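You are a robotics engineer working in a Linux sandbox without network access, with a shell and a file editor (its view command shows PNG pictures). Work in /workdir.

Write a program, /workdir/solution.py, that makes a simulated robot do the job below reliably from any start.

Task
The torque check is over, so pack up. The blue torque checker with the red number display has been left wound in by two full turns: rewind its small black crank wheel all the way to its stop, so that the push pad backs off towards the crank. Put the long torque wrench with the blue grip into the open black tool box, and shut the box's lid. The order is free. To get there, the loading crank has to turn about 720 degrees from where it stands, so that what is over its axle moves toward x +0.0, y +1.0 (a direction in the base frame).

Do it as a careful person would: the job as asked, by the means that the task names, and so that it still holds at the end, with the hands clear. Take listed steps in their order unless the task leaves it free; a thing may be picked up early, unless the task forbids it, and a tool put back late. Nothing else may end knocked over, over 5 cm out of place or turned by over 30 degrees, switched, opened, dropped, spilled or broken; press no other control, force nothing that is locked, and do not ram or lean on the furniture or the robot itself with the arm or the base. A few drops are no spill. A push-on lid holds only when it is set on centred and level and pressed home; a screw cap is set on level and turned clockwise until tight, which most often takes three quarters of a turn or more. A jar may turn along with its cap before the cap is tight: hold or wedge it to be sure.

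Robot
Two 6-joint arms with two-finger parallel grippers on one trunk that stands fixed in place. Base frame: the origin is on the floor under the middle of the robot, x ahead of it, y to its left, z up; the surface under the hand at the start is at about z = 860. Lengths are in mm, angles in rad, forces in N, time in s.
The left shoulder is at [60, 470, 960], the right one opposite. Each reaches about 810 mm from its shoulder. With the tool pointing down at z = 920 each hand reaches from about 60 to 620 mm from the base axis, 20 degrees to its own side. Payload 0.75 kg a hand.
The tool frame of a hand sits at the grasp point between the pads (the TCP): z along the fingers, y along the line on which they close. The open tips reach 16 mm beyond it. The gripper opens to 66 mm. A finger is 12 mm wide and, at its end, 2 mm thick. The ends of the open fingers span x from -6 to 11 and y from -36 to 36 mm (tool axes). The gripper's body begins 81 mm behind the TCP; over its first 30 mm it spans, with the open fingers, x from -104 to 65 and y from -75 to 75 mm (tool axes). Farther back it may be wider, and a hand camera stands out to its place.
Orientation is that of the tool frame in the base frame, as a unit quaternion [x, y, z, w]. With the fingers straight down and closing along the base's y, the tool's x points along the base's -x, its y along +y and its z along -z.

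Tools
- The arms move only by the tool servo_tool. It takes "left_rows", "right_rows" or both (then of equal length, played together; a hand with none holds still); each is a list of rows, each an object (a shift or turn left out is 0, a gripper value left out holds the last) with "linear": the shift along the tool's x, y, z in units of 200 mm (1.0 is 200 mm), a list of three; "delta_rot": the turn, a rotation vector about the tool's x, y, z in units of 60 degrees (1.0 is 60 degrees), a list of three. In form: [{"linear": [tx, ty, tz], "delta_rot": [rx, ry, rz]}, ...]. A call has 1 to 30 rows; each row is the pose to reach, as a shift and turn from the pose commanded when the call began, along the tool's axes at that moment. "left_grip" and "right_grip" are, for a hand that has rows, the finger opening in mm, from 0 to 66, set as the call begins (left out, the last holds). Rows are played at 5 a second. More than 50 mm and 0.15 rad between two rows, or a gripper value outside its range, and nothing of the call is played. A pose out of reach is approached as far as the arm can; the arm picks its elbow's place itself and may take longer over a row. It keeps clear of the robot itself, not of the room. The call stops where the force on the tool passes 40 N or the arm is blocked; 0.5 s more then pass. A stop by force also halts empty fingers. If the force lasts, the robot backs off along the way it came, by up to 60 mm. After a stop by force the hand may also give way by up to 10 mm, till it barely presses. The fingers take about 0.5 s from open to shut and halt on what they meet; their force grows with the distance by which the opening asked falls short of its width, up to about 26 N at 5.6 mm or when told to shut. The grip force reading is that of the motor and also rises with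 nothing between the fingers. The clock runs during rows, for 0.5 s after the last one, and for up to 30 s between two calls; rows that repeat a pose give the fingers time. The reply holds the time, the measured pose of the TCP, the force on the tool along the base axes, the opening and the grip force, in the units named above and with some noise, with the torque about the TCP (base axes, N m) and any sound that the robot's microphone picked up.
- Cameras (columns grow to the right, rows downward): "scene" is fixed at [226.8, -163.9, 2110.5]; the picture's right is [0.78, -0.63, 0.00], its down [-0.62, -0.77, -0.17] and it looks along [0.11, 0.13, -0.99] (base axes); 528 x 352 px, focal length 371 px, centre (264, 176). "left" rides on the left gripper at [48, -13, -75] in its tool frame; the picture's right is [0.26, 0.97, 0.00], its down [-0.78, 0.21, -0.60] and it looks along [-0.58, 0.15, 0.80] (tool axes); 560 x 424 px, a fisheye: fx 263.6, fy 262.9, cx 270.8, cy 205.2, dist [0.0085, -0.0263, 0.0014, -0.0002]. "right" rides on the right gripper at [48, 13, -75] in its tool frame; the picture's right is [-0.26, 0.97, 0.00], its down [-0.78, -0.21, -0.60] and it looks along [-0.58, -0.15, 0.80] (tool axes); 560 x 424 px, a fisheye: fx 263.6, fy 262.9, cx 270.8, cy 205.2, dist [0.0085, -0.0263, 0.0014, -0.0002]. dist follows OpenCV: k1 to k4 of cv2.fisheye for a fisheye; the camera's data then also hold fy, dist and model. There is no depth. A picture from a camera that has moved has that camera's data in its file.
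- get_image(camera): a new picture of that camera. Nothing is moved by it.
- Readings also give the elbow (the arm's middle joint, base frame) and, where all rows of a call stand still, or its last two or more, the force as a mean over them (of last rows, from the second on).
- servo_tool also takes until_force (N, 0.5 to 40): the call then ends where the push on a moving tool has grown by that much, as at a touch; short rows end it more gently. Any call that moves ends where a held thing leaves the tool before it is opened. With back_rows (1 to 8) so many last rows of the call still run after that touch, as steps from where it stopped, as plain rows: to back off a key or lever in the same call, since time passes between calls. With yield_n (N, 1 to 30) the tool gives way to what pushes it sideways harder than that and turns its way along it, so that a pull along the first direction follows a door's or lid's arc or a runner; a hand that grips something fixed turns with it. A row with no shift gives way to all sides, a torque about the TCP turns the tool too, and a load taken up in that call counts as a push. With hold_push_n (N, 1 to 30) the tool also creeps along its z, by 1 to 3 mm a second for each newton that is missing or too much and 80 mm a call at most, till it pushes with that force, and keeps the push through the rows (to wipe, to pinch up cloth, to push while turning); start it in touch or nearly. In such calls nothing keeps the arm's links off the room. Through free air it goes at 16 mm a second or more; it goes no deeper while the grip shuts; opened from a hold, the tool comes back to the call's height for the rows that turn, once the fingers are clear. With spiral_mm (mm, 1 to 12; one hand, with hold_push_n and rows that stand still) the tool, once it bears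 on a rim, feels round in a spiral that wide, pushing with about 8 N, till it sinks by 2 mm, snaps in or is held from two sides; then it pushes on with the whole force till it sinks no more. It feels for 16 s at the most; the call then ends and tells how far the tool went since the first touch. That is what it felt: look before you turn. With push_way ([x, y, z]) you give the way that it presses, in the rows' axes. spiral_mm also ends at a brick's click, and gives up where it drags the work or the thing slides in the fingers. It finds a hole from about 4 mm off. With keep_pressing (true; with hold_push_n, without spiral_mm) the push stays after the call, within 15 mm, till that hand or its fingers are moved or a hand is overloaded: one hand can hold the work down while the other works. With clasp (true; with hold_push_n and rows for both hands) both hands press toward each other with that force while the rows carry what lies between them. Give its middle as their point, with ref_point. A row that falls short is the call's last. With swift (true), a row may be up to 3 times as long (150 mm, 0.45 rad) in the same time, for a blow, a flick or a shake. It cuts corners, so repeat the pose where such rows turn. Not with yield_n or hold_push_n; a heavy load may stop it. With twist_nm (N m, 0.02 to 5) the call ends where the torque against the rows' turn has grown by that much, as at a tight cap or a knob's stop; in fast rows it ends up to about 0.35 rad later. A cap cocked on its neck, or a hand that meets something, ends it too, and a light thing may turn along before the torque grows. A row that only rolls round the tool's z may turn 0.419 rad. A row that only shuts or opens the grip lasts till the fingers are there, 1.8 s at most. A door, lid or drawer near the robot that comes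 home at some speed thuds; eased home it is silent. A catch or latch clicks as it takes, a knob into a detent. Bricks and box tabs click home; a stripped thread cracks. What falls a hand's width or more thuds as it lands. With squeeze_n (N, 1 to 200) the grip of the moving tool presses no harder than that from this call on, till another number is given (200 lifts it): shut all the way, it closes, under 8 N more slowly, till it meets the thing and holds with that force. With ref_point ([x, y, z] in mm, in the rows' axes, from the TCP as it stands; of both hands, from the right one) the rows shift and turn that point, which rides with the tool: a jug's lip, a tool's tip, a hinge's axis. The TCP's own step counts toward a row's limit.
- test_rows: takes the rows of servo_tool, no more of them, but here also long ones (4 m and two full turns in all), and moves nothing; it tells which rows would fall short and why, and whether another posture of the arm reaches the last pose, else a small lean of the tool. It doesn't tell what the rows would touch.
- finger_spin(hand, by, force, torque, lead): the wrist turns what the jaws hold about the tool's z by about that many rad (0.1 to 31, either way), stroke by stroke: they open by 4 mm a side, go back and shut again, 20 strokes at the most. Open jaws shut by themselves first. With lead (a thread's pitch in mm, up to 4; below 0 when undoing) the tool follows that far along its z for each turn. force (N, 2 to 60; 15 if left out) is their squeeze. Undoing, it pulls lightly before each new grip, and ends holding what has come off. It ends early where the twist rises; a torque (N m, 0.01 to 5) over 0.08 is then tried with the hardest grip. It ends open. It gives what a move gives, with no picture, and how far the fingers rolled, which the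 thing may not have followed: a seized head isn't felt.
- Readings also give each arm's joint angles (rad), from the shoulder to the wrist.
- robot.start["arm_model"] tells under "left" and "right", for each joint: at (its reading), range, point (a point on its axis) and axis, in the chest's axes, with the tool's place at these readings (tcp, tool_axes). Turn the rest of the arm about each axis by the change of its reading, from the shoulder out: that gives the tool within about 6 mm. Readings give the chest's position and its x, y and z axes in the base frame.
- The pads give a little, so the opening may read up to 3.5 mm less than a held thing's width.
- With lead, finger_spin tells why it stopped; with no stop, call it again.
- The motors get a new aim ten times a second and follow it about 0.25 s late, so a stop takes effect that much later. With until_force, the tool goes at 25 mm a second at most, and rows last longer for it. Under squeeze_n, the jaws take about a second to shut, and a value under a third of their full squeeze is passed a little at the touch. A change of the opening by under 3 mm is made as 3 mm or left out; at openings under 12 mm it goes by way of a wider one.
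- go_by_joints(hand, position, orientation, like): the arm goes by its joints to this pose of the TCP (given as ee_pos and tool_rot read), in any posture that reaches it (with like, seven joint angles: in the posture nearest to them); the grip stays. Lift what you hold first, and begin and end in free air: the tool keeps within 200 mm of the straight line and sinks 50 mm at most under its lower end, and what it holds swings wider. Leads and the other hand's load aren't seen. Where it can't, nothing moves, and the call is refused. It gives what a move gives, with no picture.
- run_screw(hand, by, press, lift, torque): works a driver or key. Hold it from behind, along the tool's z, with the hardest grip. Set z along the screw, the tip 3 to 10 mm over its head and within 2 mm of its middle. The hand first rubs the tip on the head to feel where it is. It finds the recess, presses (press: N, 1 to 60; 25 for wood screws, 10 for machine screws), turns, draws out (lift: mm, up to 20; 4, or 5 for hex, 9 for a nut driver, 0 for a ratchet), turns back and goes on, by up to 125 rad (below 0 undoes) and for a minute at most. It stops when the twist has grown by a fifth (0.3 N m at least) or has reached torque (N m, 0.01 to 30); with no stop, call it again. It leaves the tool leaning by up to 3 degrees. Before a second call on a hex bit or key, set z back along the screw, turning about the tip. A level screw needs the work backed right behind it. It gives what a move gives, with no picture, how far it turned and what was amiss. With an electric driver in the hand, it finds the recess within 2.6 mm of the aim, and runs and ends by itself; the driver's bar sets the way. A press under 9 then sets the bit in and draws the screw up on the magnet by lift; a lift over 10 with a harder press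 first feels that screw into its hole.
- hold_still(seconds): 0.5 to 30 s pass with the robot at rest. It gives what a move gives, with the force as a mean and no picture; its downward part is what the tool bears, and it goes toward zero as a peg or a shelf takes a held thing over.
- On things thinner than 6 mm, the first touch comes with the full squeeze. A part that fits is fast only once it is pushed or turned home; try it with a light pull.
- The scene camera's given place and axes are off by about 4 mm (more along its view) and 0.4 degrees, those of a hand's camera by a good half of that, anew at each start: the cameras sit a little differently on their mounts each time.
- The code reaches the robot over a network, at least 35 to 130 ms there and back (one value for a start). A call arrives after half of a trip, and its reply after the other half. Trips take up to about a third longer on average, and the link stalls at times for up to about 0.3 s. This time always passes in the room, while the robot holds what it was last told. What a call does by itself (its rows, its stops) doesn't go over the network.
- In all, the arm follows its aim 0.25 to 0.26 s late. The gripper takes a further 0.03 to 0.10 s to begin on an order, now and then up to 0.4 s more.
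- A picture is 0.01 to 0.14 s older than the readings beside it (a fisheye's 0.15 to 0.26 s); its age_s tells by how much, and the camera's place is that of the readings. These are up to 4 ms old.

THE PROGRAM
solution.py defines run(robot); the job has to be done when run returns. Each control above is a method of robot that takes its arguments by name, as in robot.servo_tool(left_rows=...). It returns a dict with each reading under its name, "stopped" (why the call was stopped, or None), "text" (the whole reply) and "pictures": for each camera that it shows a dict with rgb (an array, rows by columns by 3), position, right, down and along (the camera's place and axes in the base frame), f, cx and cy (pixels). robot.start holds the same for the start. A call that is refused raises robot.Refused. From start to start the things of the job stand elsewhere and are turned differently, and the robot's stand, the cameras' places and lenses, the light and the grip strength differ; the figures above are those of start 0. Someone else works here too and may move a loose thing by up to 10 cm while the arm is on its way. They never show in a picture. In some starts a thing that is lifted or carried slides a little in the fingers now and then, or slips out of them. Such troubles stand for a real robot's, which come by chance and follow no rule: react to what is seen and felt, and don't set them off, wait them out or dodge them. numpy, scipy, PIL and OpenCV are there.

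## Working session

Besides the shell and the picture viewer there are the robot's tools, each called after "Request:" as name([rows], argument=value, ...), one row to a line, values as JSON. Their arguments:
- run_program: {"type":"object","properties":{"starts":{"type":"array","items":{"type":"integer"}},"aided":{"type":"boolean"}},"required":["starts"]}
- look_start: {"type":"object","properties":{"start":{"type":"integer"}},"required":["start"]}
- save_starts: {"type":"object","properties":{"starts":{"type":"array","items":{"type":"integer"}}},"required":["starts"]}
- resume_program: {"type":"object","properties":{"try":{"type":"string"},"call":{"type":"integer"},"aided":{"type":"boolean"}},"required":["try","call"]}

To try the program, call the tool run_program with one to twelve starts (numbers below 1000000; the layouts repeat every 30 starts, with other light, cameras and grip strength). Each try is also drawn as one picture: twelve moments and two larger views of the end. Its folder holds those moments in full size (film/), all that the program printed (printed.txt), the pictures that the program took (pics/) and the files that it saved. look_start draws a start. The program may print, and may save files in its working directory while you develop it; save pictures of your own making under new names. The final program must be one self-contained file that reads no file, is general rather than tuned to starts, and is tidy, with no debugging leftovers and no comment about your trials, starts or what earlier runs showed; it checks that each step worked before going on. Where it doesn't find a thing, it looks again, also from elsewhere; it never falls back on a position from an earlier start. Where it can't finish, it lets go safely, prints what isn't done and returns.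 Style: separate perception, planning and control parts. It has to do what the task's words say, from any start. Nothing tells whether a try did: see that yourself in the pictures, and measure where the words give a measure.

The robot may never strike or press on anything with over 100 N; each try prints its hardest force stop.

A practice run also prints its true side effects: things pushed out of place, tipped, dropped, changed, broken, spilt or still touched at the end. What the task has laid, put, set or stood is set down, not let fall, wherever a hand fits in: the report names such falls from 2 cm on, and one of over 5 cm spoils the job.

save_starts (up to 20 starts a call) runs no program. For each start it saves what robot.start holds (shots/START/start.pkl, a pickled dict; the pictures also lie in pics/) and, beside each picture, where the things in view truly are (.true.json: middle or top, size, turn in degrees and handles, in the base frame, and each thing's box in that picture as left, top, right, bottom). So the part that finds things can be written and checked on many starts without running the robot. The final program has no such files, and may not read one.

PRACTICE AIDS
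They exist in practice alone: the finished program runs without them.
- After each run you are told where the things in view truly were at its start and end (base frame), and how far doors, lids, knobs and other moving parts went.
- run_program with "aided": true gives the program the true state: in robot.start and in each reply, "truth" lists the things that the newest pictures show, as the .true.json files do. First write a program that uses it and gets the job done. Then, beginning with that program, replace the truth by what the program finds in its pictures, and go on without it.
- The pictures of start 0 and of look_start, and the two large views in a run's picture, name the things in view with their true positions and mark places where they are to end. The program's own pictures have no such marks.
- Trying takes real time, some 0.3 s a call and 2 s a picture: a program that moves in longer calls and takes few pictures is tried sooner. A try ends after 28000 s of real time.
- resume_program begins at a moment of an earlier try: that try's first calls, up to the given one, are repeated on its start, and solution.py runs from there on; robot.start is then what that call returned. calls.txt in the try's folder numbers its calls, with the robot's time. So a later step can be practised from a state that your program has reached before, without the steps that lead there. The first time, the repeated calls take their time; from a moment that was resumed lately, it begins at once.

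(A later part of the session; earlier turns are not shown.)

```bash
cd /workdir; cat src/e_plan_jobs.py
```

```text
# ---- the wrench ----------------------------------------------------------------------

PICK_OPENING, AROUND_OPENING, DROP_OPENING = 50.0, 40.0, 30.0
LOOK_HEIGHT, CLOSE_LOOK_HEIGHT, OVER_RIM = 110.0, 55.0, 45.0


def wrench_grasp(flip, pitch, roll, along=Wrench.BALANCE):
    """Tool pose(s) in the frame of a lying wrench, the fingers across it."""
    rotation = turn(X, roll) @ turn(Y, pitch) @ turn(Z, flip) @ POINTING_DOWN
    return frame(np.multiply.outer(along, X) - rotation[..., 2] * (TIP - 12), rotation)


def way_to_grip(grasp):
    """How far the fingers of a grasp at the balance point can go along the shaft before they meet the grip."""
    finger_width = np.interp(-np.arcsin(grasp[..., 0, 2]), rad([-50, -12, 16, 50]), (17, 11, 15.5, 29))
    return Wrench.GRIP_FROM - Wrench.BALANCE - finger_width


def awkwardness(pitch, roll):
    return 9 * np.abs(pitch) + 12 * np.abs(roll) + 12 * roll ** 2


def rising(poses, heights):
    """Paths (n, k, 4, 4) that go straight up from the poses."""
    return shifted(poses[:, None], np.outer(heights, Z))


def grasp_room(kin, paths, solids):
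    """Rates paths of a hand that reaches down to the ground, which only its fingertips may come near."""
    standing, steps = [(pose, half) for pose, half in solids if pose[2, 3] + half[2] > BENCH + 10], paths.shape[1]
    return np.minimum(room(kin, paths, hand_spheres(PICK_OPENING, tips=False), [solids] * steps),
                      room(kin, paths, finger_spheres(AROUND_OPENING), [standing] * steps) + 5)


def unrolled(in_hand):
    """The held wrench's pose in the tool frame, rolled about its shaft so that the hand is above it."""
    shaft = unit(in_hand[:3, 0] * (1, 0, 1))
    upright = np.column_stack([shaft, Y, np.cross(shaft, Y)])
    return frame(in_hand[:3, 3], upright if upright[2, 2] < 0 else upright * (1, -1, -1))


def plan_placing(kin, box, in_hand, solids, start):
    """The rating and the tool's path of the best way to lower a held wrench to the box's floor.

    It comes in tipped and levels out inside, which leaves more room at its ends and shortens the reach.
    A stretched arm can't raise it, so a way is preferred that begins with a well bent elbow.
    """
    end, nearer, across, roll, tip = lattice((0, np.pi), (0, 10, 20), (-24, -12, 0, 12, 24), rad([-12, -6, 0, 6, 12]),
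                                             rad([-30, -22, -14, 14, 22, 30])).T
    rest, half = box.FLOOR + Wrench.RADIUS, Wrench.HALF_LENGTH
    stages = [(22, box.RIM + OVER_RIM, 1), (22, box.RIM - 25, 1), (8, rest + 45, 0.8), (0, rest + 30, 0.3),
              (0, rest + 25, 0), (0, rest, 0)]
    low_end_inset, low_end_height, part = np.array(stages).T
    tips = np.outer(tip, part)
    along = np.sign(tip)[:, None] * (nearer[:, None] + half - low_end_inset - half * np.cos(tips))
    middles = np.broadcast_arrays(along, across[:, None], low_end_height + half * np.abs(np.sin(tips)))
    attitudes = turn(Y, tips) @ (turn(Z, end) @ turn(X, roll))[:, None]
    paths = box.pose @ frame(np.stack(middles, -1), attitudes) @ np.linalg.inv(unrolled(in_hand))
    rating = room(kin, paths, hand_spheres(DROP_OPENING, tips=False), [solids] * len(part))
    rating -= 0.025 * nearer ** 2 + 0.05 * np.abs(across) + 8 * np.abs(roll) + 10 * (np.abs(tip) - rad(14))
    over = kin.joints(paths[:, 0])
    rating -= 0.7 * np.abs(over - start)[:, 3:].sum(-1) + 20 * np.maximum(0.8 - kin.elbow_bend(over), 0)
    return rating.max(), paths[np.argmax(rating)]


def rated_grasps(kin, wrench, solids):
    """The arm's grasps of a lying wrench, each as (rating, tool pose in the wrench's frame, joints when lifted)."""
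    rolls = rad(np.arange(-40, 41, 5))
    for flip, pitch in lattice((0, np.pi), rad([-50, -45, *range(-40, 41, 8), 45, 50])):
        grasps = wrench_grasp(flip, pitch, rolls)
        feeling = shifted(grasps, np.outer(way_to_grip(grasps), X))
        paths = wrench.pose @ np.concatenate([feeling[:, None], rising(grasps, (0, 40, LOOK_HEIGHT))], 1)
        lifted = kin.joints(paths[:, -1])
        rating = grasp_room(kin, paths, solids) - awkwardness(pitch, rolls)
        rating -= 20 * np.maximum(1.1 - kin.elbow_bend(lifted), 0)
        best = np.argmax(rating)
        if rating[best] > -18:
            yield rating[best] - 0.7 * abs(lifted[best, 5]) - 0.5 * flip, grasps[best], lifted[best]


def plan_pick(kins, wrench, box, solids):
    """The rating, arm and grasp that best suit taking the wrench from where it lies to the box."""
    plans = [(-np.inf, None, None)]
    for side, kin in kins.items():
        for picking, grasp, lifted in rated_grasps(kin, wrench, solids[side]):
            placing, _ = plan_placing(kin, box, np.linalg.inv(grasp), solids[side], lifted)
            plans.append((0.6 * min(picking, placing) + 0.2 * (picking + placing), side, grasp))
    return max(plans, key=lambda plan: plan[0])


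def plan_sliding(kins, wrench, box, solids, shifts):
    """The rating, arm, and grasp and shift that best slide the wrench out of a tight spot, to be picked up there."""
    along, flip, pitch, roll = lattice((-120, -80, -40, 0, 40, 90, 140), (0, np.pi), rad(np.arange(-40, 41, 20)),
                                       rad(np.arange(-36, 37, 9))).T
    grasps, plans = wrench_grasp(flip, pitch, roll, along), [(-np.inf, None, None)]
    for shift in shifts:
        later = plan_pick(kins, Wrench(shifted(wrench.pose, shift)), box, solids)[0]
        holds = wrench.pose @ grasps
        paths = np.concatenate([rising(holds, (LOOK_HEIGHT, 40, 0)), rising(shifted(holds, shift), (0, 60))], 1)
        for side, kin in kins.items():
            sliding = grasp_room(kin, paths, solids[side]) - awkwardness(pitch, roll) - 0.03 * np.abs(along)
            rating = 0.9 * min(sliding.max(), later) + 0.05 * (sliding.max() + later)
            plans.append((rating, side, (grasps[np.argmax(sliding)], shift)))
    return max(plans, key=lambda plan: plan[0])


# ---- the lid -------------------------------------------------------------------------

LID_GAP, LID_TIPPED = 30.0, rad(48)


def resting_on_lid(spots, rotations):
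    """Tool poses in the lid's frame at which the shut fingers, turned as given, bear on its top at the spots."""
    poses = frame(spots - TIP * rotations[..., 2], rotations)
    fingers = finger_spheres(0)
    x, y, z = np.moveaxis(carry(poses, fingers[:, :3]), -1, 0)
    beside = np.maximum(np.maximum(Box.LID_FRONT - y, np.abs(x) - Box.HALF_LENGTH), 0)
    below = np.where(beside < fingers[:, 3], np.sqrt(np.abs(fingers[:, 3] ** 2 - beside ** 2)) - z, -np.inf)
    return shifted(poses, (Box.LID_TOP + below.max(-1))[..., None] * Z)


def lid_stroke(box, spot, rotations, angles):
    """Paths that start clear of the lid and bear on a spot of its top at each angle; the hand keeps its attitude."""
    lids = box.lid_pose(angles)
    holds = resting_on_lid(spot, np.swapaxes(lids[:, :3, :3], 1, 2) @ rotations[:, None])
    return np.concatenate([lids[0] @ shifted(holds[:, :1], LID_GAP * Z), lids @ holds], 1)


def plan_tipping(kins, joints, box, solids):
    """The rating, arm and path that best tip the lid forward from behind, till its weight takes it down."""
    angles = np.linspace(box.lid, min(box.lid - 0.2, LID_TIPPED), 6)
    rotations, tilt = hand_attitudes(np.arange(0, 121, 15))
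    swept = [replace(box, lid=angle).solids()[Box.BODY_SOLIDS:] for angle in np.linspace(0, angles[-1], 5)]
    plans = []
    for side, kin in kins.items():
        around = [solids[side] + replace(box, lid=angle).solids() + (sum(swept, []) if angle < Box.FALLS_FROM else [])
                  for angle in (box.lid, *angles)]
        for along, radius in lattice((-160, -110, 0, 110, 160), (150, 170)):
            paths = lid_stroke(box, np.array([along, -radius, 0]), rotations, angles)
            rating = room(kin, paths, BODY_SPHERES, around) - 3 * tilt - 0.025 * abs(along)
            rating -= 0.7 * np.abs(kin.joints(paths[:, 0]) - joints[side])[:, 3:].sum(-1)
            rating -= 0.06 * np.linalg.norm(np.diff(paths[:, 1:, :3, 3], axis=1), axis=-1).sum(-1)
            plans.append((rating.max(), side, paths[np.argmax(rating)]))
    return max(plans, key=lambda plan: plan[0])


def plan_pressing(kins, joints, box, solids):
    """The rating, arm and path (over the lid, then on it) that best press the lid's front into its catch."""
    rotations, tilt = hand_attitudes(np.arange(0, 61, 10))
    shut, plans = replace(box, lid=0.0), []
    for side, kin in kins.items():
        for along in (-130, -65, 0, 65, 130):
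            paths = lid_stroke(shut, np.array([along, Box.LID_FRONT + 30, 0]), rotations, np.zeros(1))
            paths[:, 0, 2, 3] += -Box.LID_FRONT * np.sin(box.lid)
            rating = room(kin, paths, BODY_SPHERES, [solids[side] + shut.solids()] * 2) - 14 * tilt - 0.03 * abs(along)
            rating -= 0.7 * np.abs(kin.joints(paths[:, 0]) - joints[side])[:, 3:].sum(-1)
            plans.append((rating.max(), side, paths[np.argmax(rating)]))
    return max(plans, key=lambda plan: plan[0])


# ---- the crank -----------------------------------------------------------------------

def crank_lookout(checker, lean):
    """The tool pose from which the hand's camera sees the wheel's face with the peg."""
    attitude = turn(X, -lean) @ turn(Y, rad(-10)) @ POINTING_DOWN
    return checker.pose @ frame(Checker.peg(0, -43) - 90 * attitude[:, 2] * (0, 1, 1), attitude)


def crank_stroke(checker, lean, roll, peg):
    """Whether to pinch, and the tool's path, for the next part of a turn. The hand leans about the axle.

    The fingers push the peg while it is on their side of the wheel. Otherwise they pinch the wheel's rim.
    """
    peg = wrap(peg - lean + rad(155)) - rad(155)
    pinch = peg < rad(-50)
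    if pinch:
        first, last, tips, tilt = max(rad(-60), peg + rad(65)), rad(60), (np.mean(Checker.WHEEL_SPAN), 0, -9), 0
    else:
        first, last, tips, tilt = peg - rad(20), rad(58), (-45, -17, -16), rad(-10)
    attitude = turn(Y, tilt) @ turn(Z, roll) @ POINTING_DOWN
    places = Checker.peg(np.arange(first, last, rad(2)), 0) + tips - TIP * attitude[:, 2]
    return pinch, checker.pose @ frame(rotation=turn(X, -lean)) @ frame(places, attitude)


def plan_cranking(kins, checker, solids):
    """The rating, arm, and lean and roll of its hand, that leave the most room for the strokes."""
    plans, hand = [], hand_spheres(20, tips=True)
    for lean, roll in lattice(rad(np.arange(0, 56, 5)), rad([90, -90])):
        strokes = [crank_stroke(checker, lean, roll, lean + peg)[1][::8] for peg in rad([-45, 180])]
        poses = np.concatenate([*strokes, [crank_lookout(checker, lean)]])[:, None]
        for side, kin in kins.items():
            rating = room(kin, poses, hand, [solids[side] + checker.solids(with_crank=False)]).min()
            plans.append((rating - 20 * abs(lean - rad(30)) + np.sign(roll), side, (lean, roll)))
    return max(plans, key=lambda plan: plan[0])
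```

```bash
cd /workdir; grep -n 'find_box\|plan_' runs/043_start161/log.txt | cut -c1-200 | head -40; sed -n 100,114p runs/043_start161/log.txt | cut -c1-200; ls runs/043_start161/pics | head -80
```

```text
1:  # find_box [323.6 118.2 860. ] 89.6 lid 106 w124 q0.44  w0 q0.00 
7:  # plan_pick 19 right z[ 0.53  0.   -0.85] x[-0.8  0.  -0.5]
10:  # find_box [323.3 118.4 860. ] 89.7 lid 106 w124 q0.44  w87 q0.35 
14:  # find_box [323.4 118.5 860. ] 89.7 lid 106 w124 q0.44  w87 q0.36 
20:  # plan_pick 19 right z[ 0.53  0.   -0.85] x[-0.8  0.  -0.5]
23:  # find_box [323.3 118.5 860. ] 89.7 lid 106 w124 q0.44  w87 q0.34 
26:  # find_box [323.4 118.3 860. ] 89.7 lid 106 w124 q0.43  w87 q0.35 
81:  # find_box [409.4 110.8 860. ] 92.4 lid 2 w109 q0.40  w77 q0.38 
96:  # find_box [323.5 118.1 860. ] 89.6 lid 106 w124 q0.44  w87 q0.36 
99:  # find_box [323.3 118.3 860. ] 89.7 lid 106 w124 q0.44  w87 q0.35 
101:  # plan_tipping 15 left [[64.0, 120.0, 1112.0], [274.0, 119.0, 1147.0]] z[ 0.3 -0.  -1. ]
104:  # find_box [323.5 118.4 860. ] 89.6 lid 106 w124 q0.43  w87 q0.35 
106:  # find_box [410.3 121.  860. ] 91.6 lid 2 w123 q0.17  w87 q0.36 
108:  # find_box [410.  115.6 860. ] 88.8 lid 2 w137 q0.19  w87 q0.37 
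110:  # plan_pressing 21 left [[483.0, 245.0, 1090.0], [483.0, 245.0, 1052.0]] z[ 0.2 -0.1 -1. ]
113:  # find_box [410.  115.3 860. ] 88.8 lid 2 w124 q0.20  w79 q0.40 
134:  # find_box [409.9 116.4 860. ] 88.8 lid 2 w137 q0.16  w87 q0.36 
136:  # plan_pressing 21 left [[483.0, 246.0, 1090.0], [483.0, 246.0, 1052.0]] z[ 0.2 -0.1 -1. ]
139:  # find_box [409.9 115.3 860. ] 88.8 lid 2 w126 q0.20  w79 q0.39 
160:  # find_box [410.  116.1 860. ] 88.7 lid 2 w137 q0.18  w87 q0.36 
162:  # plan_pressing 21 left [[483.0, 245.0, 1090.0], [483.0, 245.0, 1052.0]] z[ 0.2 -0.1 -1. ]
165:  # find_box [409.9 115.  860. ] 88.8 lid 2 w126 q0.18  w79 q0.40 
186:  # find_box [410.  115.6 860. ] 88.7 lid 2 w137 q0.16  w87 q0.37 
188:  # plan_pressing 21 left [[483.0, 245.0, 1090.0], [483.0, 245.0, 1052.0]] z[ 0.2 -0.1 -1. ]
191:  # find_box [409.9 115.  860. ] 88.8 lid 2 w124 q0.19  w79 q0.39 
212:  # find_box [410.  115.1 860. ] 88.8 lid 2 w137 q0.18  w87 q0.37 
214:  # plan_pressing 21 left [[483.0, 245.0, 1090.0], [483.0, 245.0, 1052.0]] z[ 0.2 -0.1 -1. ]
217:  # find_box [410.  115.1 860. ] 88.9 lid 2 w122 q0.20  w79 q0.39 
238:  # find_box [409.9 115.5 860. ] 88.8 lid 2 w137 q0.17  w87 q0.36 
240:  # plan_pressing 21 left [[483.0, 245.0, 1090.0], [483.0, 245.0, 1052.0]] z[ 0.2 -0.1 -1. ]
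243:  # find_box [410.  115.2 860. ] 89.0 lid 2 w124 q0.19  w79 q0.39 
264:  # find_box [410.  115.6 860. ] 88.9 lid 2 w137 q0.17  w87 q0.37 
274:  # plan_cranking 26 left [20. 90.]
  # find_checker None w231 q0.14 
  # plan_tipping 15 left [[64.0, 120.0, 1112.0], [274.0, 119.0, 1147.0]] z[ 0.3 -0.  -1. ]
208 l tip>reach_for>grip 4 [ 292.8  470.2 1161.5] o0.0 F [-1 -2 -1] e1.40  W[322, 113, 877] 91/0 p0 B[319, 112] 89 L105.0
219 l reach_for>travel>travel 42 [  64.4  119.4 1107.7] o0.0 F [-1 -2  7] e1.24  W[322, 113, 877] 91/0 p0 B[319, 112] 89 L105.0
  # find_box [323.5 118.4 860. ] 89.6 lid 106 w124 q0.43  w87 q0.35 
227 l tip 25 [ 272.4  116.3 1144.3] o0.0 F [ -8  15 -11] e0.92  W[322, 113, 877] 91/0 p0 B[319, 112] 89 L2.3
  # find_box [410.3 121.  860. ] 91.6 lid 2 w123 q0.17  w87 q0.36 
236 l withdraw>travel>travel 28 [ 296.8  469.2 1160.2] o0.0 F [12 -1  9] e1.39  W[322, 113, 877] 91/0 p0 B[319, 112] 89 L2.3
  # find_box [410.  115.6 860. ] 88.8 lid 2 w137 q0.19  w87 q0.37 
  # find_checker None w0 q0.00 
  # plan_pressing 21 left [[483.0, 245.0, 1090.0], [483.0, 245.0, 1052.0]] z[ 0.2 -0.1 -1. ]
241 l press>reach_for>grip 4 [ 295.8  470.  1159.4] o0.0 F [ 9 -1  5] e1.40  W[322, 113, 877] 91/0 p0 B[319, 112] 89 L2.3
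247 l reach_for>travel>travel 30 [ 484.   245.4 1088.6] o0.0 F [-16  10  -9] e0.84  W[322, 113, 877] 91/0 p0 B[319, 112] 89 L2.3
  # find_box [410.  115.3 860. ] 88.8 lid 2 w124 q0.20  w79 q0.40 
253 l press>move 8 [ 484.3  243.8 1060.4] o0.0 F [10 -6  9] e0.93  W[322, 113, 877] 91/0 p0 B[319, 112] 89 L2.3
000_left.json
000_left.png
000_right.json
000_right.png
000_scene.json
000_scene.png
001_scene.json
001_scene.png
005_left.json
005_left.png
012_scene.json
012_scene.png
015_scene.json
015_scene.png
019_left.json
019_left.png
026_scene.json
026_scene.png
029_scene.json
029_scene.png
030_right.json
030_right.png
086_right.json
086_right.png
088_right.json
088_right.png
095_scene.json
095_scene.png
116_scene.json
116_scene.png
117_scene.json
117_scene.png
122_scene.json
122_scene.png
124_scene.json
124_scene.png
126_scene.json
126_scene.png
129_scene.json
129_scene.png
152_scene.json
152_scene.png
155_scene.json
155_scene.png
177_scene.json
177_scene.png
180_scene.json
180_scene.png
202_scene.json
202_scene.png
206_scene.json
206_scene.png
228_scene.json
228_scene.png
232_scene.json
232_scene.png
254_scene.json
254_scene.png
258_scene.json
258_scene.png
280_scene.json
280_scene.png
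283_right.json
283_right.png
284_scene.json
284_scene.png
288_left.json
288_left.png
294_left.json
294_left.png
309_left.json
309_left.png
326_left.json
326_left.png
342_left.json
342_left.png
357_left.json
357_left.png
370_left.json
370_left.png
```

```bash
cd /workdir; cat src/b_things.py src/cc_models.py src/cd_finders.py
```

```text
# ======================================================================================
# The things of the job: their shapes and where they stand
# ======================================================================================

BENCH = 860.0


def blocks(pose, *extents):
    """Solid blocks given by their (x0, x1, y0, y1, z0, z1) in a frame, as (pose, half size) pairs."""
    spans = np.array(extents, float).reshape(-1, 3, 2)
    return [(pose @ frame(span.mean(1)), (span[:, 1] - span[:, 0]) / 2) for span in spans]


@dataclass(frozen=True)
class Box:
    """The tool box. Its frame lies on the bench under its middle, y pointing at the hinge.

    The lid's frame lies on the hinge; the shut lid reaches out along -y and rises along z.
    """
    pose: np.ndarray
    lid: float

    HALF_LENGTH, HALF_WIDTH, RIM, FLOOR = 198.0, 102.0, 123.0, 4.0
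    FLOOR_HALF_LENGTH, FLOOR_HALF_WIDTH = 188.5, 92.5
    HINGE = np.array([0.0, 106.0, 124.0])
    LID_FRONT, LID_TOP = -209.0, 52.0
    WIDE_OPEN, FALLS_FROM, ON_CATCH = rad([105, 70, 2.2])
    BODY_SOLIDS = 5

    @property
    def is_open(self):
        return self.lid > self.ON_CATCH

    def lid_pose(self, angle=None):
        return self.pose @ frame(self.HINGE, turn(-X, self.lid if angle is None else angle))

    def solids(self):
        a, b, h, front, top = self.HALF_LENGTH, self.HALF_WIDTH, self.RIM, self.LID_FRONT, self.LID_TOP
        body = blocks(self.pose, (-a - 3, a + 3, -b - 5, -b + 3, 0, h), (-a - 3, a + 3, b - 3, b + 3, 0, h),
                      (-a - 3, -a + 3, -b, b, 0, h), (a - 3, a + 3, -b, b, 0, h), (-a, a, -b, b, 0, self.FLOOR))
        lid = blocks(self.lid_pose(), (-a, a, front, 0, top - 4, top), (-a, a, front - 4, front + 3, -6, top - 6),
                     (-a - 3, -a + 3, front, 0, 0, top), (a - 3, a + 3, front, 0, 0, top),
                     (-a, a, -6, 0, 0, top), (-80, 80, -122, -92, top, top + 35))
        return body + lid

    def holds(self, points):
        """Tells for each point whether it lies within the walls."""
        return (np.abs(carry(np.linalg.inv(self.pose), points)[..., :2]) < (self.HALF_LENGTH, self.HALF_WIDTH)).all(-1)


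@dataclass(frozen=True)
class Wrench:
    """The torque wrench. Its frame lies in its middle, x pointing at the blue grip."""
    pose: np.ndarray

    HALF_LENGTH, RADIUS, SHAFT_RADIUS, GRIP_FROM, HEAD_TO = 166.0, 13.0, 8.0, 57.0, -138.0
    BALANCE = 3.0

    def ends(self):
        return carry(self.pose, np.outer([-1, 1], X) * self.HALF_LENGTH)

    def solids(self):
        a, r = self.HALF_LENGTH, self.RADIUS
        return blocks(self.pose, (-a, a, -r, r, -r, r))


@dataclass(frozen=True)
class Checker:
    """The torque checker. Its frame lies on the crank's axle, x pointing along it into the checker.

    The crank's angle counts from the peg being on top, in the sense that winds the pad back.
    """
    pose: np.ndarray

    THROW, PEG_RADIUS, PEG_SPAN = 35.0, 8.0, (-68.0, -16.0)
    WHEEL_RADIUS, WHEEL_SPAN = 43.4, (-16.0, -5.3)
    PLATE = (39.0, 234.0, -116.0, 375.0, -53.0, -16.7)
    BEARING = (49.0, 77.5, -24.7, 24.7, -16.7, 13.0)
    ANVIL = (126.0, 149.4, -24.7, 24.7, -16.7, 13.0)
    DISPLAY = (175.0, 240.0, 55.0, 285.0, -25.0, 95.0)
    RAILS, RAIL_RADIUS = ((83.4, -6.0), (129.6, -6.0)), 3.1
    AXLE_HEIGHT = 55.0

    @classmethod
    def peg(cls, angle, x):
        """Point(s) on the peg's axis, in the checker's frame."""
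        return np.stack(np.broadcast_arrays(x, cls.THROW * np.sin(angle), cls.THROW * np.cos(angle)), -1)

    def solids(self, with_crank=True):
        r = self.WHEEL_RADIUS
        crank = [(self.PEG_SPAN[0], 55, -r, r, -r, r)] if with_crank else []
        return blocks(self.pose, self.PLATE, (49, 160, -45, 345, -25, 25), self.DISPLAY, *crank)

    def surroundings(self):
        """The walls and cabinets behind and beside it."""
        return blocks(self.pose, (275, 2000, -2000, 2000, -500, 2000), (-2000, 2000, 520, 2000, -500, 2000))


BENCH_SOLIDS = blocks(np.eye(4), (-2000, 2000, -2000, 2000, 0, BENCH))


def solids_of(*things):
    """The solids of those things whose place is known."""
    return [solid for thing in things if thing is not None for solid in thing.solids()]


def alike(one, other):
    """Tells whether two sightings of a thing (None where it was not seen) agree within the cameras' errors."""
    if one is None or other is None:
        return one is other
    return (np.linalg.norm(one.pose[:3, 3] - other.pose[:3, 3]) < 12
            and abs(wrap(heading(one.pose) - heading(other.pose))) < rad(6))


# ---- models: outlines of the things, and their poses for given values ------------------

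class OpenBoxModel:
    """Values: x, y, heading, lid angle."""
    LEAST_WEIGHT = 60

    def __init__(self):
        a, b, front, rounding = Box.HALF_LENGTH, Box.HALF_WIDTH, Box.LID_FRONT, 12
        walls = block_outline((-a, a, -b, b, 0, Box.RIM), COOL, 28)
        walls["at"] *= np.where(walls["at"][:, 2:] < 1, (0.985, 0.94, 1), 1)
        body = [walls[(walls["at"][:, 1] < b) | (walls["at"][:, 2] < Box.RIM)],
                patch_outline(Box.FLOOR * Z, Box.FLOOR_HALF_LENGTH * X, Box.FLOOR_HALF_WIDTH * Y, LIGHT, (14, 8))]
        top = block_outline((-a, a, front, 0, -rounding, Box.LID_TOP), COOL, 28, rounding)
        lid = [top[(top["at"][:, 2] > 1) & (top["at"][:, 1] < -rounding - 1)]]
        for way in (-1, 1):
            latch = way * 113
            body.append(rod((latch - 20, -b - 4, 119), (latch + 20, -b - 4, 119), 3, LIGHT, 2))
            lid.append(patch_outline((latch, front - 1, 5.5), 20 * X, 17.5 * Z, LIGHT, (3, 3), weight=1.5, depth=16))
            lid.append(edge((way * a, -10, 0), (way * a, front + 10, 0), (way, 0, -1), COOL, 7, faces=(way * X, -Z)))
        self.outlines = [np.concatenate(body), np.concatenate(lid)]

    @staticmethod
    def thing(values):
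        x, y, yaw, lid = np.moveaxis(values, -1, 0)
        return Box(flat_pose(x, y, BENCH, yaw), np.clip(lid, Box.FALLS_FROM - 0.2, Box.WIDE_OPEN + 0.05))

    def poses(self, values):
        box = self.thing(values)
        return box.pose, box.lid_pose()

    def solids(self, values):
        return self.thing(values).solids()


class ShutBoxModel:
    """Values: x, y, heading. Lid and body show as one block, which looks the same from both sides."""
    LEAST_WEIGHT = 35

    def __init__(self):
        a, b, top = Box.HALF_LENGTH, Box.HALF_WIDTH, Box.RIM + Box.LID_TOP
        block = block_outline((-a, a, -b, b, 0, top), COOL, 20, rounding=12)
        block["at"] *= np.where(block["at"][:, 2:] < 13, (0.985, 0.94, 1), 1)
        handle = rod((-65, 0, top + 18), (65, 0, top + 18), 12, LIGHT, 12, weight=-1.3, depth=3)
        self.outlines = [np.concatenate([block[block["along"][:, 2] == 0], handle])]

    @staticmethod
    def thing(values):
        x, y, yaw = np.moveaxis(values, -1, 0)
        return Box(flat_pose(x, y, BENCH, yaw), Box.ON_CATCH)

    def poses(self, values):
        return [self.thing(values).pose]

    def solids(self, values):
        return []


class WrenchModel:
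    """Values: x, y, z, heading and pitch in the frame `base`.

    Chrome is cooler than the bench and lighter than the box. Its flanks mirror the ground, so it looks slim.
    """

    def __init__(self, chrome, around=(), base=np.eye(4)):
        self.around, self.base = list(around), base
        end, grip, head, radius = Wrench.HALF_LENGTH - 2, Wrench.GRIP_FROM, Wrench.HEAD_TO, Wrench.RADIUS - 0.5
        shaft, side = (Wrench.SHAFT_RADIUS - 1, 13) if chrome == COOL else (3.5, 9)
        self.outlines = [np.concatenate([
            rod(grip * X, end * X, radius, BLUE, 10), rod(head * X, grip * X, shaft, chrome, 16),
            rod_end(end * X, radius, 1, BLUE, 12, False), rod_end(grip * X, radius, -1, BLUE, 24, False),
            patch_outline((head - 13, 0, side), side * X, side * Y, chrome, (3, 3), depth=side)])]

    def thing(self, values):
        return Wrench(self.base @ frame(values[..., :3], turn(Z, values[..., 3]) @ turn(Y, values[..., 4])))

    def poses(self, values):
        return [self.thing(values).pose]

    def solids(self, values):
        return self.around


class CheckerModel:
    """Values: x, y, z, heading."""

    def __init__(self, around):
        self.around = list(around)
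        face, back = Checker.WHEEL_SPAN
        outline = [block_outline(Checker.PLATE, COOL, 14)]
        for x, facing, shade in ((face, -1, LIGHT), (back, 1, LIGHT), (back, 1, BLUE)):
            outline.append(rod_end(x * X, Checker.WHEEL_RADIUS, facing, shade, 48, weight=-1.2, depth=8))
        for front, rear, _, half, _, top in (Checker.BEARING, Checker.ANVIL):
            outline.append(patch_outline(((front + rear) / 2, 0, top), (rear - front) / 2 * X, half * Y, BLUE, (4, 6),
                                         weight=-1, depth=14))
        outline += [rod((x, 40, z), (x, 280, z), Checker.RAIL_RADIUS, BLUE, 10, weight=-1) for x, z in Checker.RAILS]
        self.outlines = [np.concatenate(outline)]

    @staticmethod
    def thing(values):
        return Checker(flat_pose(*np.moveaxis(values, -1, 0)))

    def poses(self, values):
        return [self.thing(values).pose]

    def solids(self, values):
        wheel = [(*Checker.WHEEL_SPAN, -y, y, -z, z) for y, z in ((38, 18), (30, 30), (18, 38))]
        return self.around + blocks(self.thing(values).pose, Checker.BEARING, Checker.ANVIL, Checker.DISPLAY, *wheel)


class Askew:
    """A model as a hand's camera sees it, with three more values: the hand is turned otherwise than it reads."""

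    def __init__(self, model, tool):
        self.model, self.outlines, self.pivot = model, model.outlines, tool[:3, 3]

    def skew(self, values):
        return frame(self.pivot, spin(values[..., -3:])) @ frame(-self.pivot)

    def poses(self, values):
        return [self.skew(values) @ pose for pose in self.model.poses(values[..., :-3])]

    def solids(self, values):
        return [(self.skew(values) @ pose, half) for pose, half in self.model.solids(values[:-3])]


# ---- finding things with the scene camera ----------------------------------------------

BENCH_X, BENCH_Y = (200, 760), (-700, 700)


def bench_guesses(view, layer, probes, suits, step, step_turn):
    """The places and headings (x, y, heading) on the bench where a layer's values at the probe points suit."""
    cells, guesses = lattice(np.arange(*BENCH_X, step), np.arange(*BENCH_Y, step), [0]), []
    for yaw in np.arange(0, 2 * np.pi, step_turn):
        values = view.look_up(layer, cells[:, None] + probes @ turn(Z, yaw).T)
        guesses.append(cells[suits(values)] + yaw * Z)
    return np.vstack(guesses)


def grey_layer(view):
    return (view.shades[COOL] > -1.5) & (view.shades[COOL] < 0.8)


def find_box(view, last=None):
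    """The box, or None. Shut, it has few features, so it is sought only about where and as it `last` stood."""
    opened, shut, step, step_turn = OpenBoxModel(), ShutBoxModel(), 18, rad(7.5)
    probes = lattice((-130, 0, 130), (-50, 50), [BENCH + 80])
    places = bench_guesses(view, grey_layer(view), probes, lambda grey: grey.mean(1) > 0.8, step, step_turn)
    open_guesses = likely_guesses(view, opened, np.insert(places, 3, Box.WIDE_OPEN, 1), (step, step, step_turn, 1), 4)
    shut_guesses = []
    if last is not None:
        place = (*last.pose[:2, 3], heading(last.pose))
        near = (np.linalg.norm(places[:, :2] - place[:2], axis=1) < 120) & (np.cos(places[:, 2] - place[2]) > 0.8)
        open_guesses += [(*place, lid) for lid in rad([105, 88, 70])]
        shut_guesses = [place, *likely_guesses(view, shut, places[near], (step, step, step_turn), 3)]
    model, fit = opened, best_fit(view, opened, open_guesses, (12, 12, 0.08, 0.1))
    shut_fit = best_fit(view, shut, shut_guesses, (12, 12, 0.08))
    if fit.weight < opened.LEAST_WEIGHT or shut_fit.quality > 0.85 * fit.quality:
        model, fit = shut, shut_fit
    if fit.weight < model.LEAST_WEIGHT:
        return None
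    box = model.thing(fit.values)
    return box if fit.quality > (0.3 if alike(last, box) else 0.36) else None


def find_checker(view, around):
    model, step, step_turn, height = CheckerModel(around), 14, rad(6), BENCH + Checker.AXLE_HEIGHT
    probes = lattice((60, 190), (-90, -45, 45, 90), [height + Checker.PLATE[-1]])
    places = bench_guesses(view, view.shades[BLUE] > 1, probes, lambda blue: blue.mean(1) > 0.3, step, step_turn)
    guesses = likely_guesses(view, model, np.insert(places, 2, height, 1), (step, step, 1, step_turn), 6)
    fit = best_fit(view, model, guesses, (10, 10, 0, 0.06))
    return model.thing(fit.values) if fit.quality > 0.3 else None


def find_wrench(view, box, around, last=None):
    """The wrench lying on the bench or in the box, or None. A hand may hide its grip, so `last` gives guesses too."""
    step, step_turn, height = 7, rad(4), BENCH + Wrench.RADIUS
    on_grip, beside_grip = [(90, 0), (140, 0)], [(90, -32), (90, 32), (140, -32), (140, 32), (35, 0), (195, 0)]
    places = bench_guesses(view, view.shades[BLUE], np.insert(on_grip + beside_grip, 2, height, 1),
                           lambda blue: blue[:, :2].max(1) > 2 * blue[:, 2:].max(1) + 0.6, step, step_turn)
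    if last is not None:
        slid = carry(last.pose, lattice(*[np.arange(-105, 106, step)] * 2, [0]))
        places = np.vstack([places, np.insert(slid[:, :2], 2, heading(last.pose), 1)])
    guesses = np.insert(places, [2, 3], (height, 0), 1)
    inside, fits = box.holds(carry(flat_pose(*guesses[:, :4].T), np.outer(np.linspace(-130, 130, 5), X))), []
    for chrome, some in ((COOL, guesses[~inside.any(1)]), (LIGHT, guesses[inside.all(1)] + (0, 0, box.FLOOR, 0, 0))):
        model = WrenchModel(chrome, around + box.solids())
        fits.append(best_fit(view, model, likely_guesses(view, model, some, (step, step, 1, step_turn, 1), 5),
                             (8, 8, 0, 0.08, 0)))
    fit = max(fits, key=lambda fit: fit.merit)
    if fit.quality < 0.35:
        return None
    wrench = model.thing(fit.values)
    return wrench if fit.merit > (6 if alike(last, wrench) else 15) else None


def find_clutter(view, known):
    """Blocks around the small grey things on the bench that are none of the known solids."""
    step, height = 6, 66
    xs, ys = np.arange(*BENCH_X, step), np.arange(*BENCH_Y, step)
    cells = lattice(xs, ys, [BENCH + height / 2])
    grown = [(pose, half + 14) for pose, half in known]
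    grey = view.look_up(grey_layer(view), cells) & ~crosses(view.pose[:3, 3], cells, grown, view.robot_spheres)
    grey = cv2.morphologyEx(np.uint8(grey).reshape(len(xs), len(ys)), cv2.MORPH_OPEN, np.ones((5, 5)))
    clutter = []
    for border in cv2.findContours(grey, cv2.RETR_EXTERNAL, cv2.CHAIN_APPROX_SIMPLE)[0]:
        middle, size, degrees = cv2.minAreaRect(np.float32(border[:, 0, ::-1] * step + (xs[0], ys[0])))
        if max(size) < 220:
            x, y = np.divide(size, 2)
            clutter += blocks(flat_pose(*middle, BENCH, rad(degrees)), (-x, x, -y, y, 0, height))
    return clutter


def free_slides(view, wrench):
    """The shifts by which the lying wrench can slide over bare wood. Its ends may jut out over the bench's front."""
    red, green, blue = np.moveaxis(cv2.blur(view.rgb, (2, 2)), -1, 0)
    wood = (blue < 0.8 * red) & (green > 0.45 * (red + blue))
    xs = np.arange(100, BENCH_X[1], 4)
    rows = view.look_up(wood, lattice(xs, np.arange(*BENCH_Y, 20), [BENCH])).reshape(len(xs), -1)
    front = xs[np.argmax(rows.mean(1) > 0.15)]
    size = np.array([Wrench.HALF_LENGTH, Wrench.RADIUS]) + 6
    footprint = lattice(np.linspace(-size[0], size[0], 30), np.linspace(-size[1], size[1], 4), [0])
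    distance, bearing = lattice((45, 90), rad(np.arange(0, 360, 30))).T
    shifts = distance[:, None] * (turn(Z, bearing) @ X)
    swept = footprint + np.multiply.outer(np.linspace(0.1, 1, 10), shifts)[:, :, None]
    places = carry(wrench.pose, swept)
    jutting = (places[..., 0] < front + 8) & (np.abs(footprint[:, 0]) > 120)
    free = view.look_up(wood, places) | jutting | (np.abs(swept[..., :2]) < size + 3).all(-1)
    return shifts[(~free).sum((0, 2)) <= 3] @ wrench.pose[:3, :3].T


# ---- close looks with a hand's camera --------------------------------------------------

def align_view(view, tool, box):
    """Turns a hand's camera to where it sees the open box in its known place, if it shows enough of it."""
    model, errors = Askew(OpenBoxModel(), tool), rad(np.arange(-9, 10, 1.5))
    place = np.array([*box.pose[:2, 3], heading(box.pose), box.lid])
    turned = lattice(*place[:, None], errors, errors, errors)
    guesses = likely_guesses(view, model, turned, (1, 1, 1, 1, *[rad(1.5)] * 3), 3)
    fit = best_fit(view, model, guesses, (6, 6, 0, 0.02, 0.03, 0.03, 0.03))
    if fit.quality > 0.28 and fit.weight > 25:
        view.pose = box.pose @ np.linalg.inv(model.poses(fit.values)[0]) @ view.pose


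def sight_crank(view, tool, checker, around):
    """The checker where the arm's readings would have it, and its crank's angle; or None."""
    model, errors = Askew(CheckerModel(around), tool), rad(np.arange(-15, 16, 3))
    guesses, ray = [], unit(checker.pose[:3, 3] - view.pose[:3, 3])
    for farther in (-14, 0, 14):
        place = np.array([*checker.pose[:3, 3] + farther * ray, heading(checker.pose)])
        turned = lattice(*place[:, None], errors, errors, errors)
        guesses += likely_guesses(view, model, turned, (1, 1, 1, 1, *[rad(3)] * 3), 2)
    fit = best_fit(view, model, guesses, (8, 8, 8, 0, 0.04, 0.04, 0.04))
    if fit.quality < 0.35:
        return None
    return CheckerModel.thing(fit.values[:-3]), peg_angle(view, model.poses(fit.values)[0])


def peg_angle(view, pose):
    """The crank's angle at which the picture shows the strongest streaks along the chrome peg."""
    angles = rad(np.arange(-180, 180, 2))
    axes = carry(pose, Checker.peg(angles[:, None], np.linspace(*Checker.PEG_SPAN, 16)[1:-1]))
    across = unit(np.cross(axes - view.pose[:3, 3], pose[:3, 0]))
    offsets = np.linspace(-1.25, 1.25, 21) * Checker.PEG_RADIUS
    profiles = view.look_up(view.shades[LIGHT], axes + np.multiply.outer(offsets, across)).mean(-1)
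    streaks = np.abs(np.diff(profiles, axis=0)).sum(0)
    return angles[np.argmax(sum(np.roll(streaks, k) for k in range(-2, 3)))]


def sight_lying_wrench(view, wrench, chrome):
    """The wrench moved sideways and turned to where the arm's readings would have it, or None.

    The picture tells little of its distance, so it is put where the plane of sight cuts its known height.
    """
    model, offsets, turns = WrenchModel(chrome, base=wrench.pose), np.arange(-36, 37, 6), rad(np.arange(-12, 13, 3))
    guesses = likely_guesses(view, model, lattice(offsets, offsets, [0], turns, turns[1::3]), (6, 6, 1, rad(3), 1), 4)
    fit = best_fit(view, model, guesses, (8, 8, 0, 0.05, 0.06))
    eye, head, grip = carry(np.linalg.inv(wrench.pose), np.vstack([view.pose[:3, 3], model.thing(fit.values).ends()]))
    normal = np.cross(head - eye, grip - eye)
    aside, turned = np.array([normal @ eye, -normal[0]]) / normal[1]
    near = fit.quality > 0.3 and fit.weight > 20 and abs(aside) < 42 and abs(turned) < 0.2
    return Wrench(wrench.pose @ flat_pose(0, aside, 0, turned)) if near else None


def held_wrench_droop(before, after, wrench):
    """By what angle the wrench has tipped in the fingers between two views of the camera on that hand."""
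    points = lattice(np.arange(-160, 161, 2), np.arange(-12, 13, 1.5), [0])
    points = points[(np.abs(points[:, 1]) < Wrench.SHAFT_RADIUS - 1) | (points[:, 0] > Wrench.GRIP_FROM)]
    points = points[after.look_up(before.shades[LIGHT], carry(wrench.pose, points)) > 0]
    tips = rad(np.arange(-45, 46, 3))
    level, tipped = carry(wrench.pose, points), carry(wrench.pose @ frame(rotation=turn(Y, tips)), points)
    change = sum((after.look_up(after.shades[shade], tipped) - after.look_up(before.shades[shade], level)) ** 2
                 for shade in (COOL, LIGHT))
    return tips[np.argmin((change / (change + 4)).mean(1))]


def held_wrench_offset(view, wrench, around):
    """How far along and across itself the carried wrench is from where it is expected; 0 if that can't be seen."""
    model = WrenchModel(LIGHT, around, wrench.pose)
    guesses = lattice(np.arange(-48, 49, 4), np.arange(-32, 33, 4), [0], rad(np.arange(-10, 11, 2)), [0])
    fit = best_fit(view, model, likely_guesses(view, model, guesses, (4, 4, 1, rad(2), 1), 3), (6, 6, 0, 0.03, 0))
    return fit.values[:3] * (fit.quality > 0.35 and fit.weight > 20)
```

```bash
cd /workdir; cat dev/offl.py | head -60; python - <<'E'
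from PIL import Image
a=Image.open('runs/043_start161/pics/126_scene.png').crop((130,30,400,250)).resize((1080,880),Image.LANCZOS)
a.save('/tmp/a.png')
E
```

```text
import sys,pickle,json,time; sys.path.insert(0,'/tmp'); sys.path.insert(0,'/workdir/dev')
import numpy as np
from sol import *
from cam import truth_of
np.set_printoptions(precision=2,suppress=True,linewidth=220)
def things(th):
    lid=th['tool box lid']; c=np.array(th['tool box']['centre'])
    box=Box(flat_pose(c[0],c[1],BENCH,rad(th['tool box']['yaw'])),rad(lid['now']))
    w=th['torque wrench']; wr=Wrench(flat_pose(*w['centre'],rad(w['yaw'])))
    ch=Checker(frame(th['loading crank']['pivot']))
    return box,wr,ch
def start(s): return pickle.load(open(f'/workdir/shots/{s}/start.pkl','rb'))
def kins_of(st):
    kins={s:Kinematics(st['arm_model'][s],np.array(st['chest position'])) for s in('left','right')}
    q={s:kins[s].joints(frame(st[s+'_ee_pos'],Rotation.from_quat(st[s+'_tool_rot']).as_matrix())) for s in kins}
    return kins,q
other={'left':'right','right':'left'}
import cv2
from cam import load,gamma
sys.path.insert(0,'/workdir'); from mont import mont
NOSPH=np.zeros((0,4))
def robot_spheres(st):
    kins,q=kins_of(st)
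    return np.vstack([np.column_stack(arm_spheres(kins[s],q[s],hand_spheres(66,True))) for s in kins])
def overlay(view,model,values,k=2.5,size=(400,400),centre=None,g=0.7):
    poses=model.poses(np.array(values,float)); solids=model.solids(np.array(values,float)); inv=np.linalg.inv(view.pose)
    pts=[]
    for pose,o in zip(poses,model.outlines):
        o=view.unhidden(pose,o,solids)
        if not len(o): continue
        c,w=view.agreement(pose[None],o,1.2)
        p=carry(inv@pose,o['at']); R=(inv@pose)[:3,:3]; n=unit(np.cross(o['along']@R.T,p)); n*=np.where((n*(o['out']@R.T)).sum(1)<0,-1,1)[:,None]
        u=np.stack(view.pixels(p+n*o['radius'][:,None]),-1); m=w[0]>0
        pts+=list(zip(u[m],c[0][m]))
    if centre is None: a=np.array([p[0] for p in pts]); centre=(a.min(0)+a.max(0))/2
    M=np.array([[k,0,size[0]/2-centre[0]*k],[0,k,size[1]/2-centre[1]*k]])
    im=gamma(cv2.warpAffine(np.ascontiguousarray(view.picture['rgb'][:,:,::-1]),M,size,flags=cv2.INTER_CUBIC),g)
    for u,c in pts:
        v=M@[u[0],u[1],1]; cv2.circle(im,(int(v[0]*16),int(v[1]*16)),24,(0,255,0) if c>0.3 else (0,255,255) if c>0 else (0,0,255),-1,cv2.LINE_AA,4)
    return im
def wrist_view(path,side,opening):
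    p=load(path); cam=frame(p['position'],np.column_stack([p[k] for k in('right','down','along')]))
    sg=-1 if side=='left' else 1
    inT=frame((48,13*sg,-75),Rotation.from_matrix(np.column_stack([(-0.26*sg,0.97,0),(-0.78,-0.21*sg,-0.60),(-0.58,-0.15*sg,0.80)])).as_matrix())
    tool=cam@np.linalg.inv(inT); f=finger_spheres(opening)
    return View(p,np.column_stack([carry(tool,f[:,:3]),f[:,3]])),tool
```

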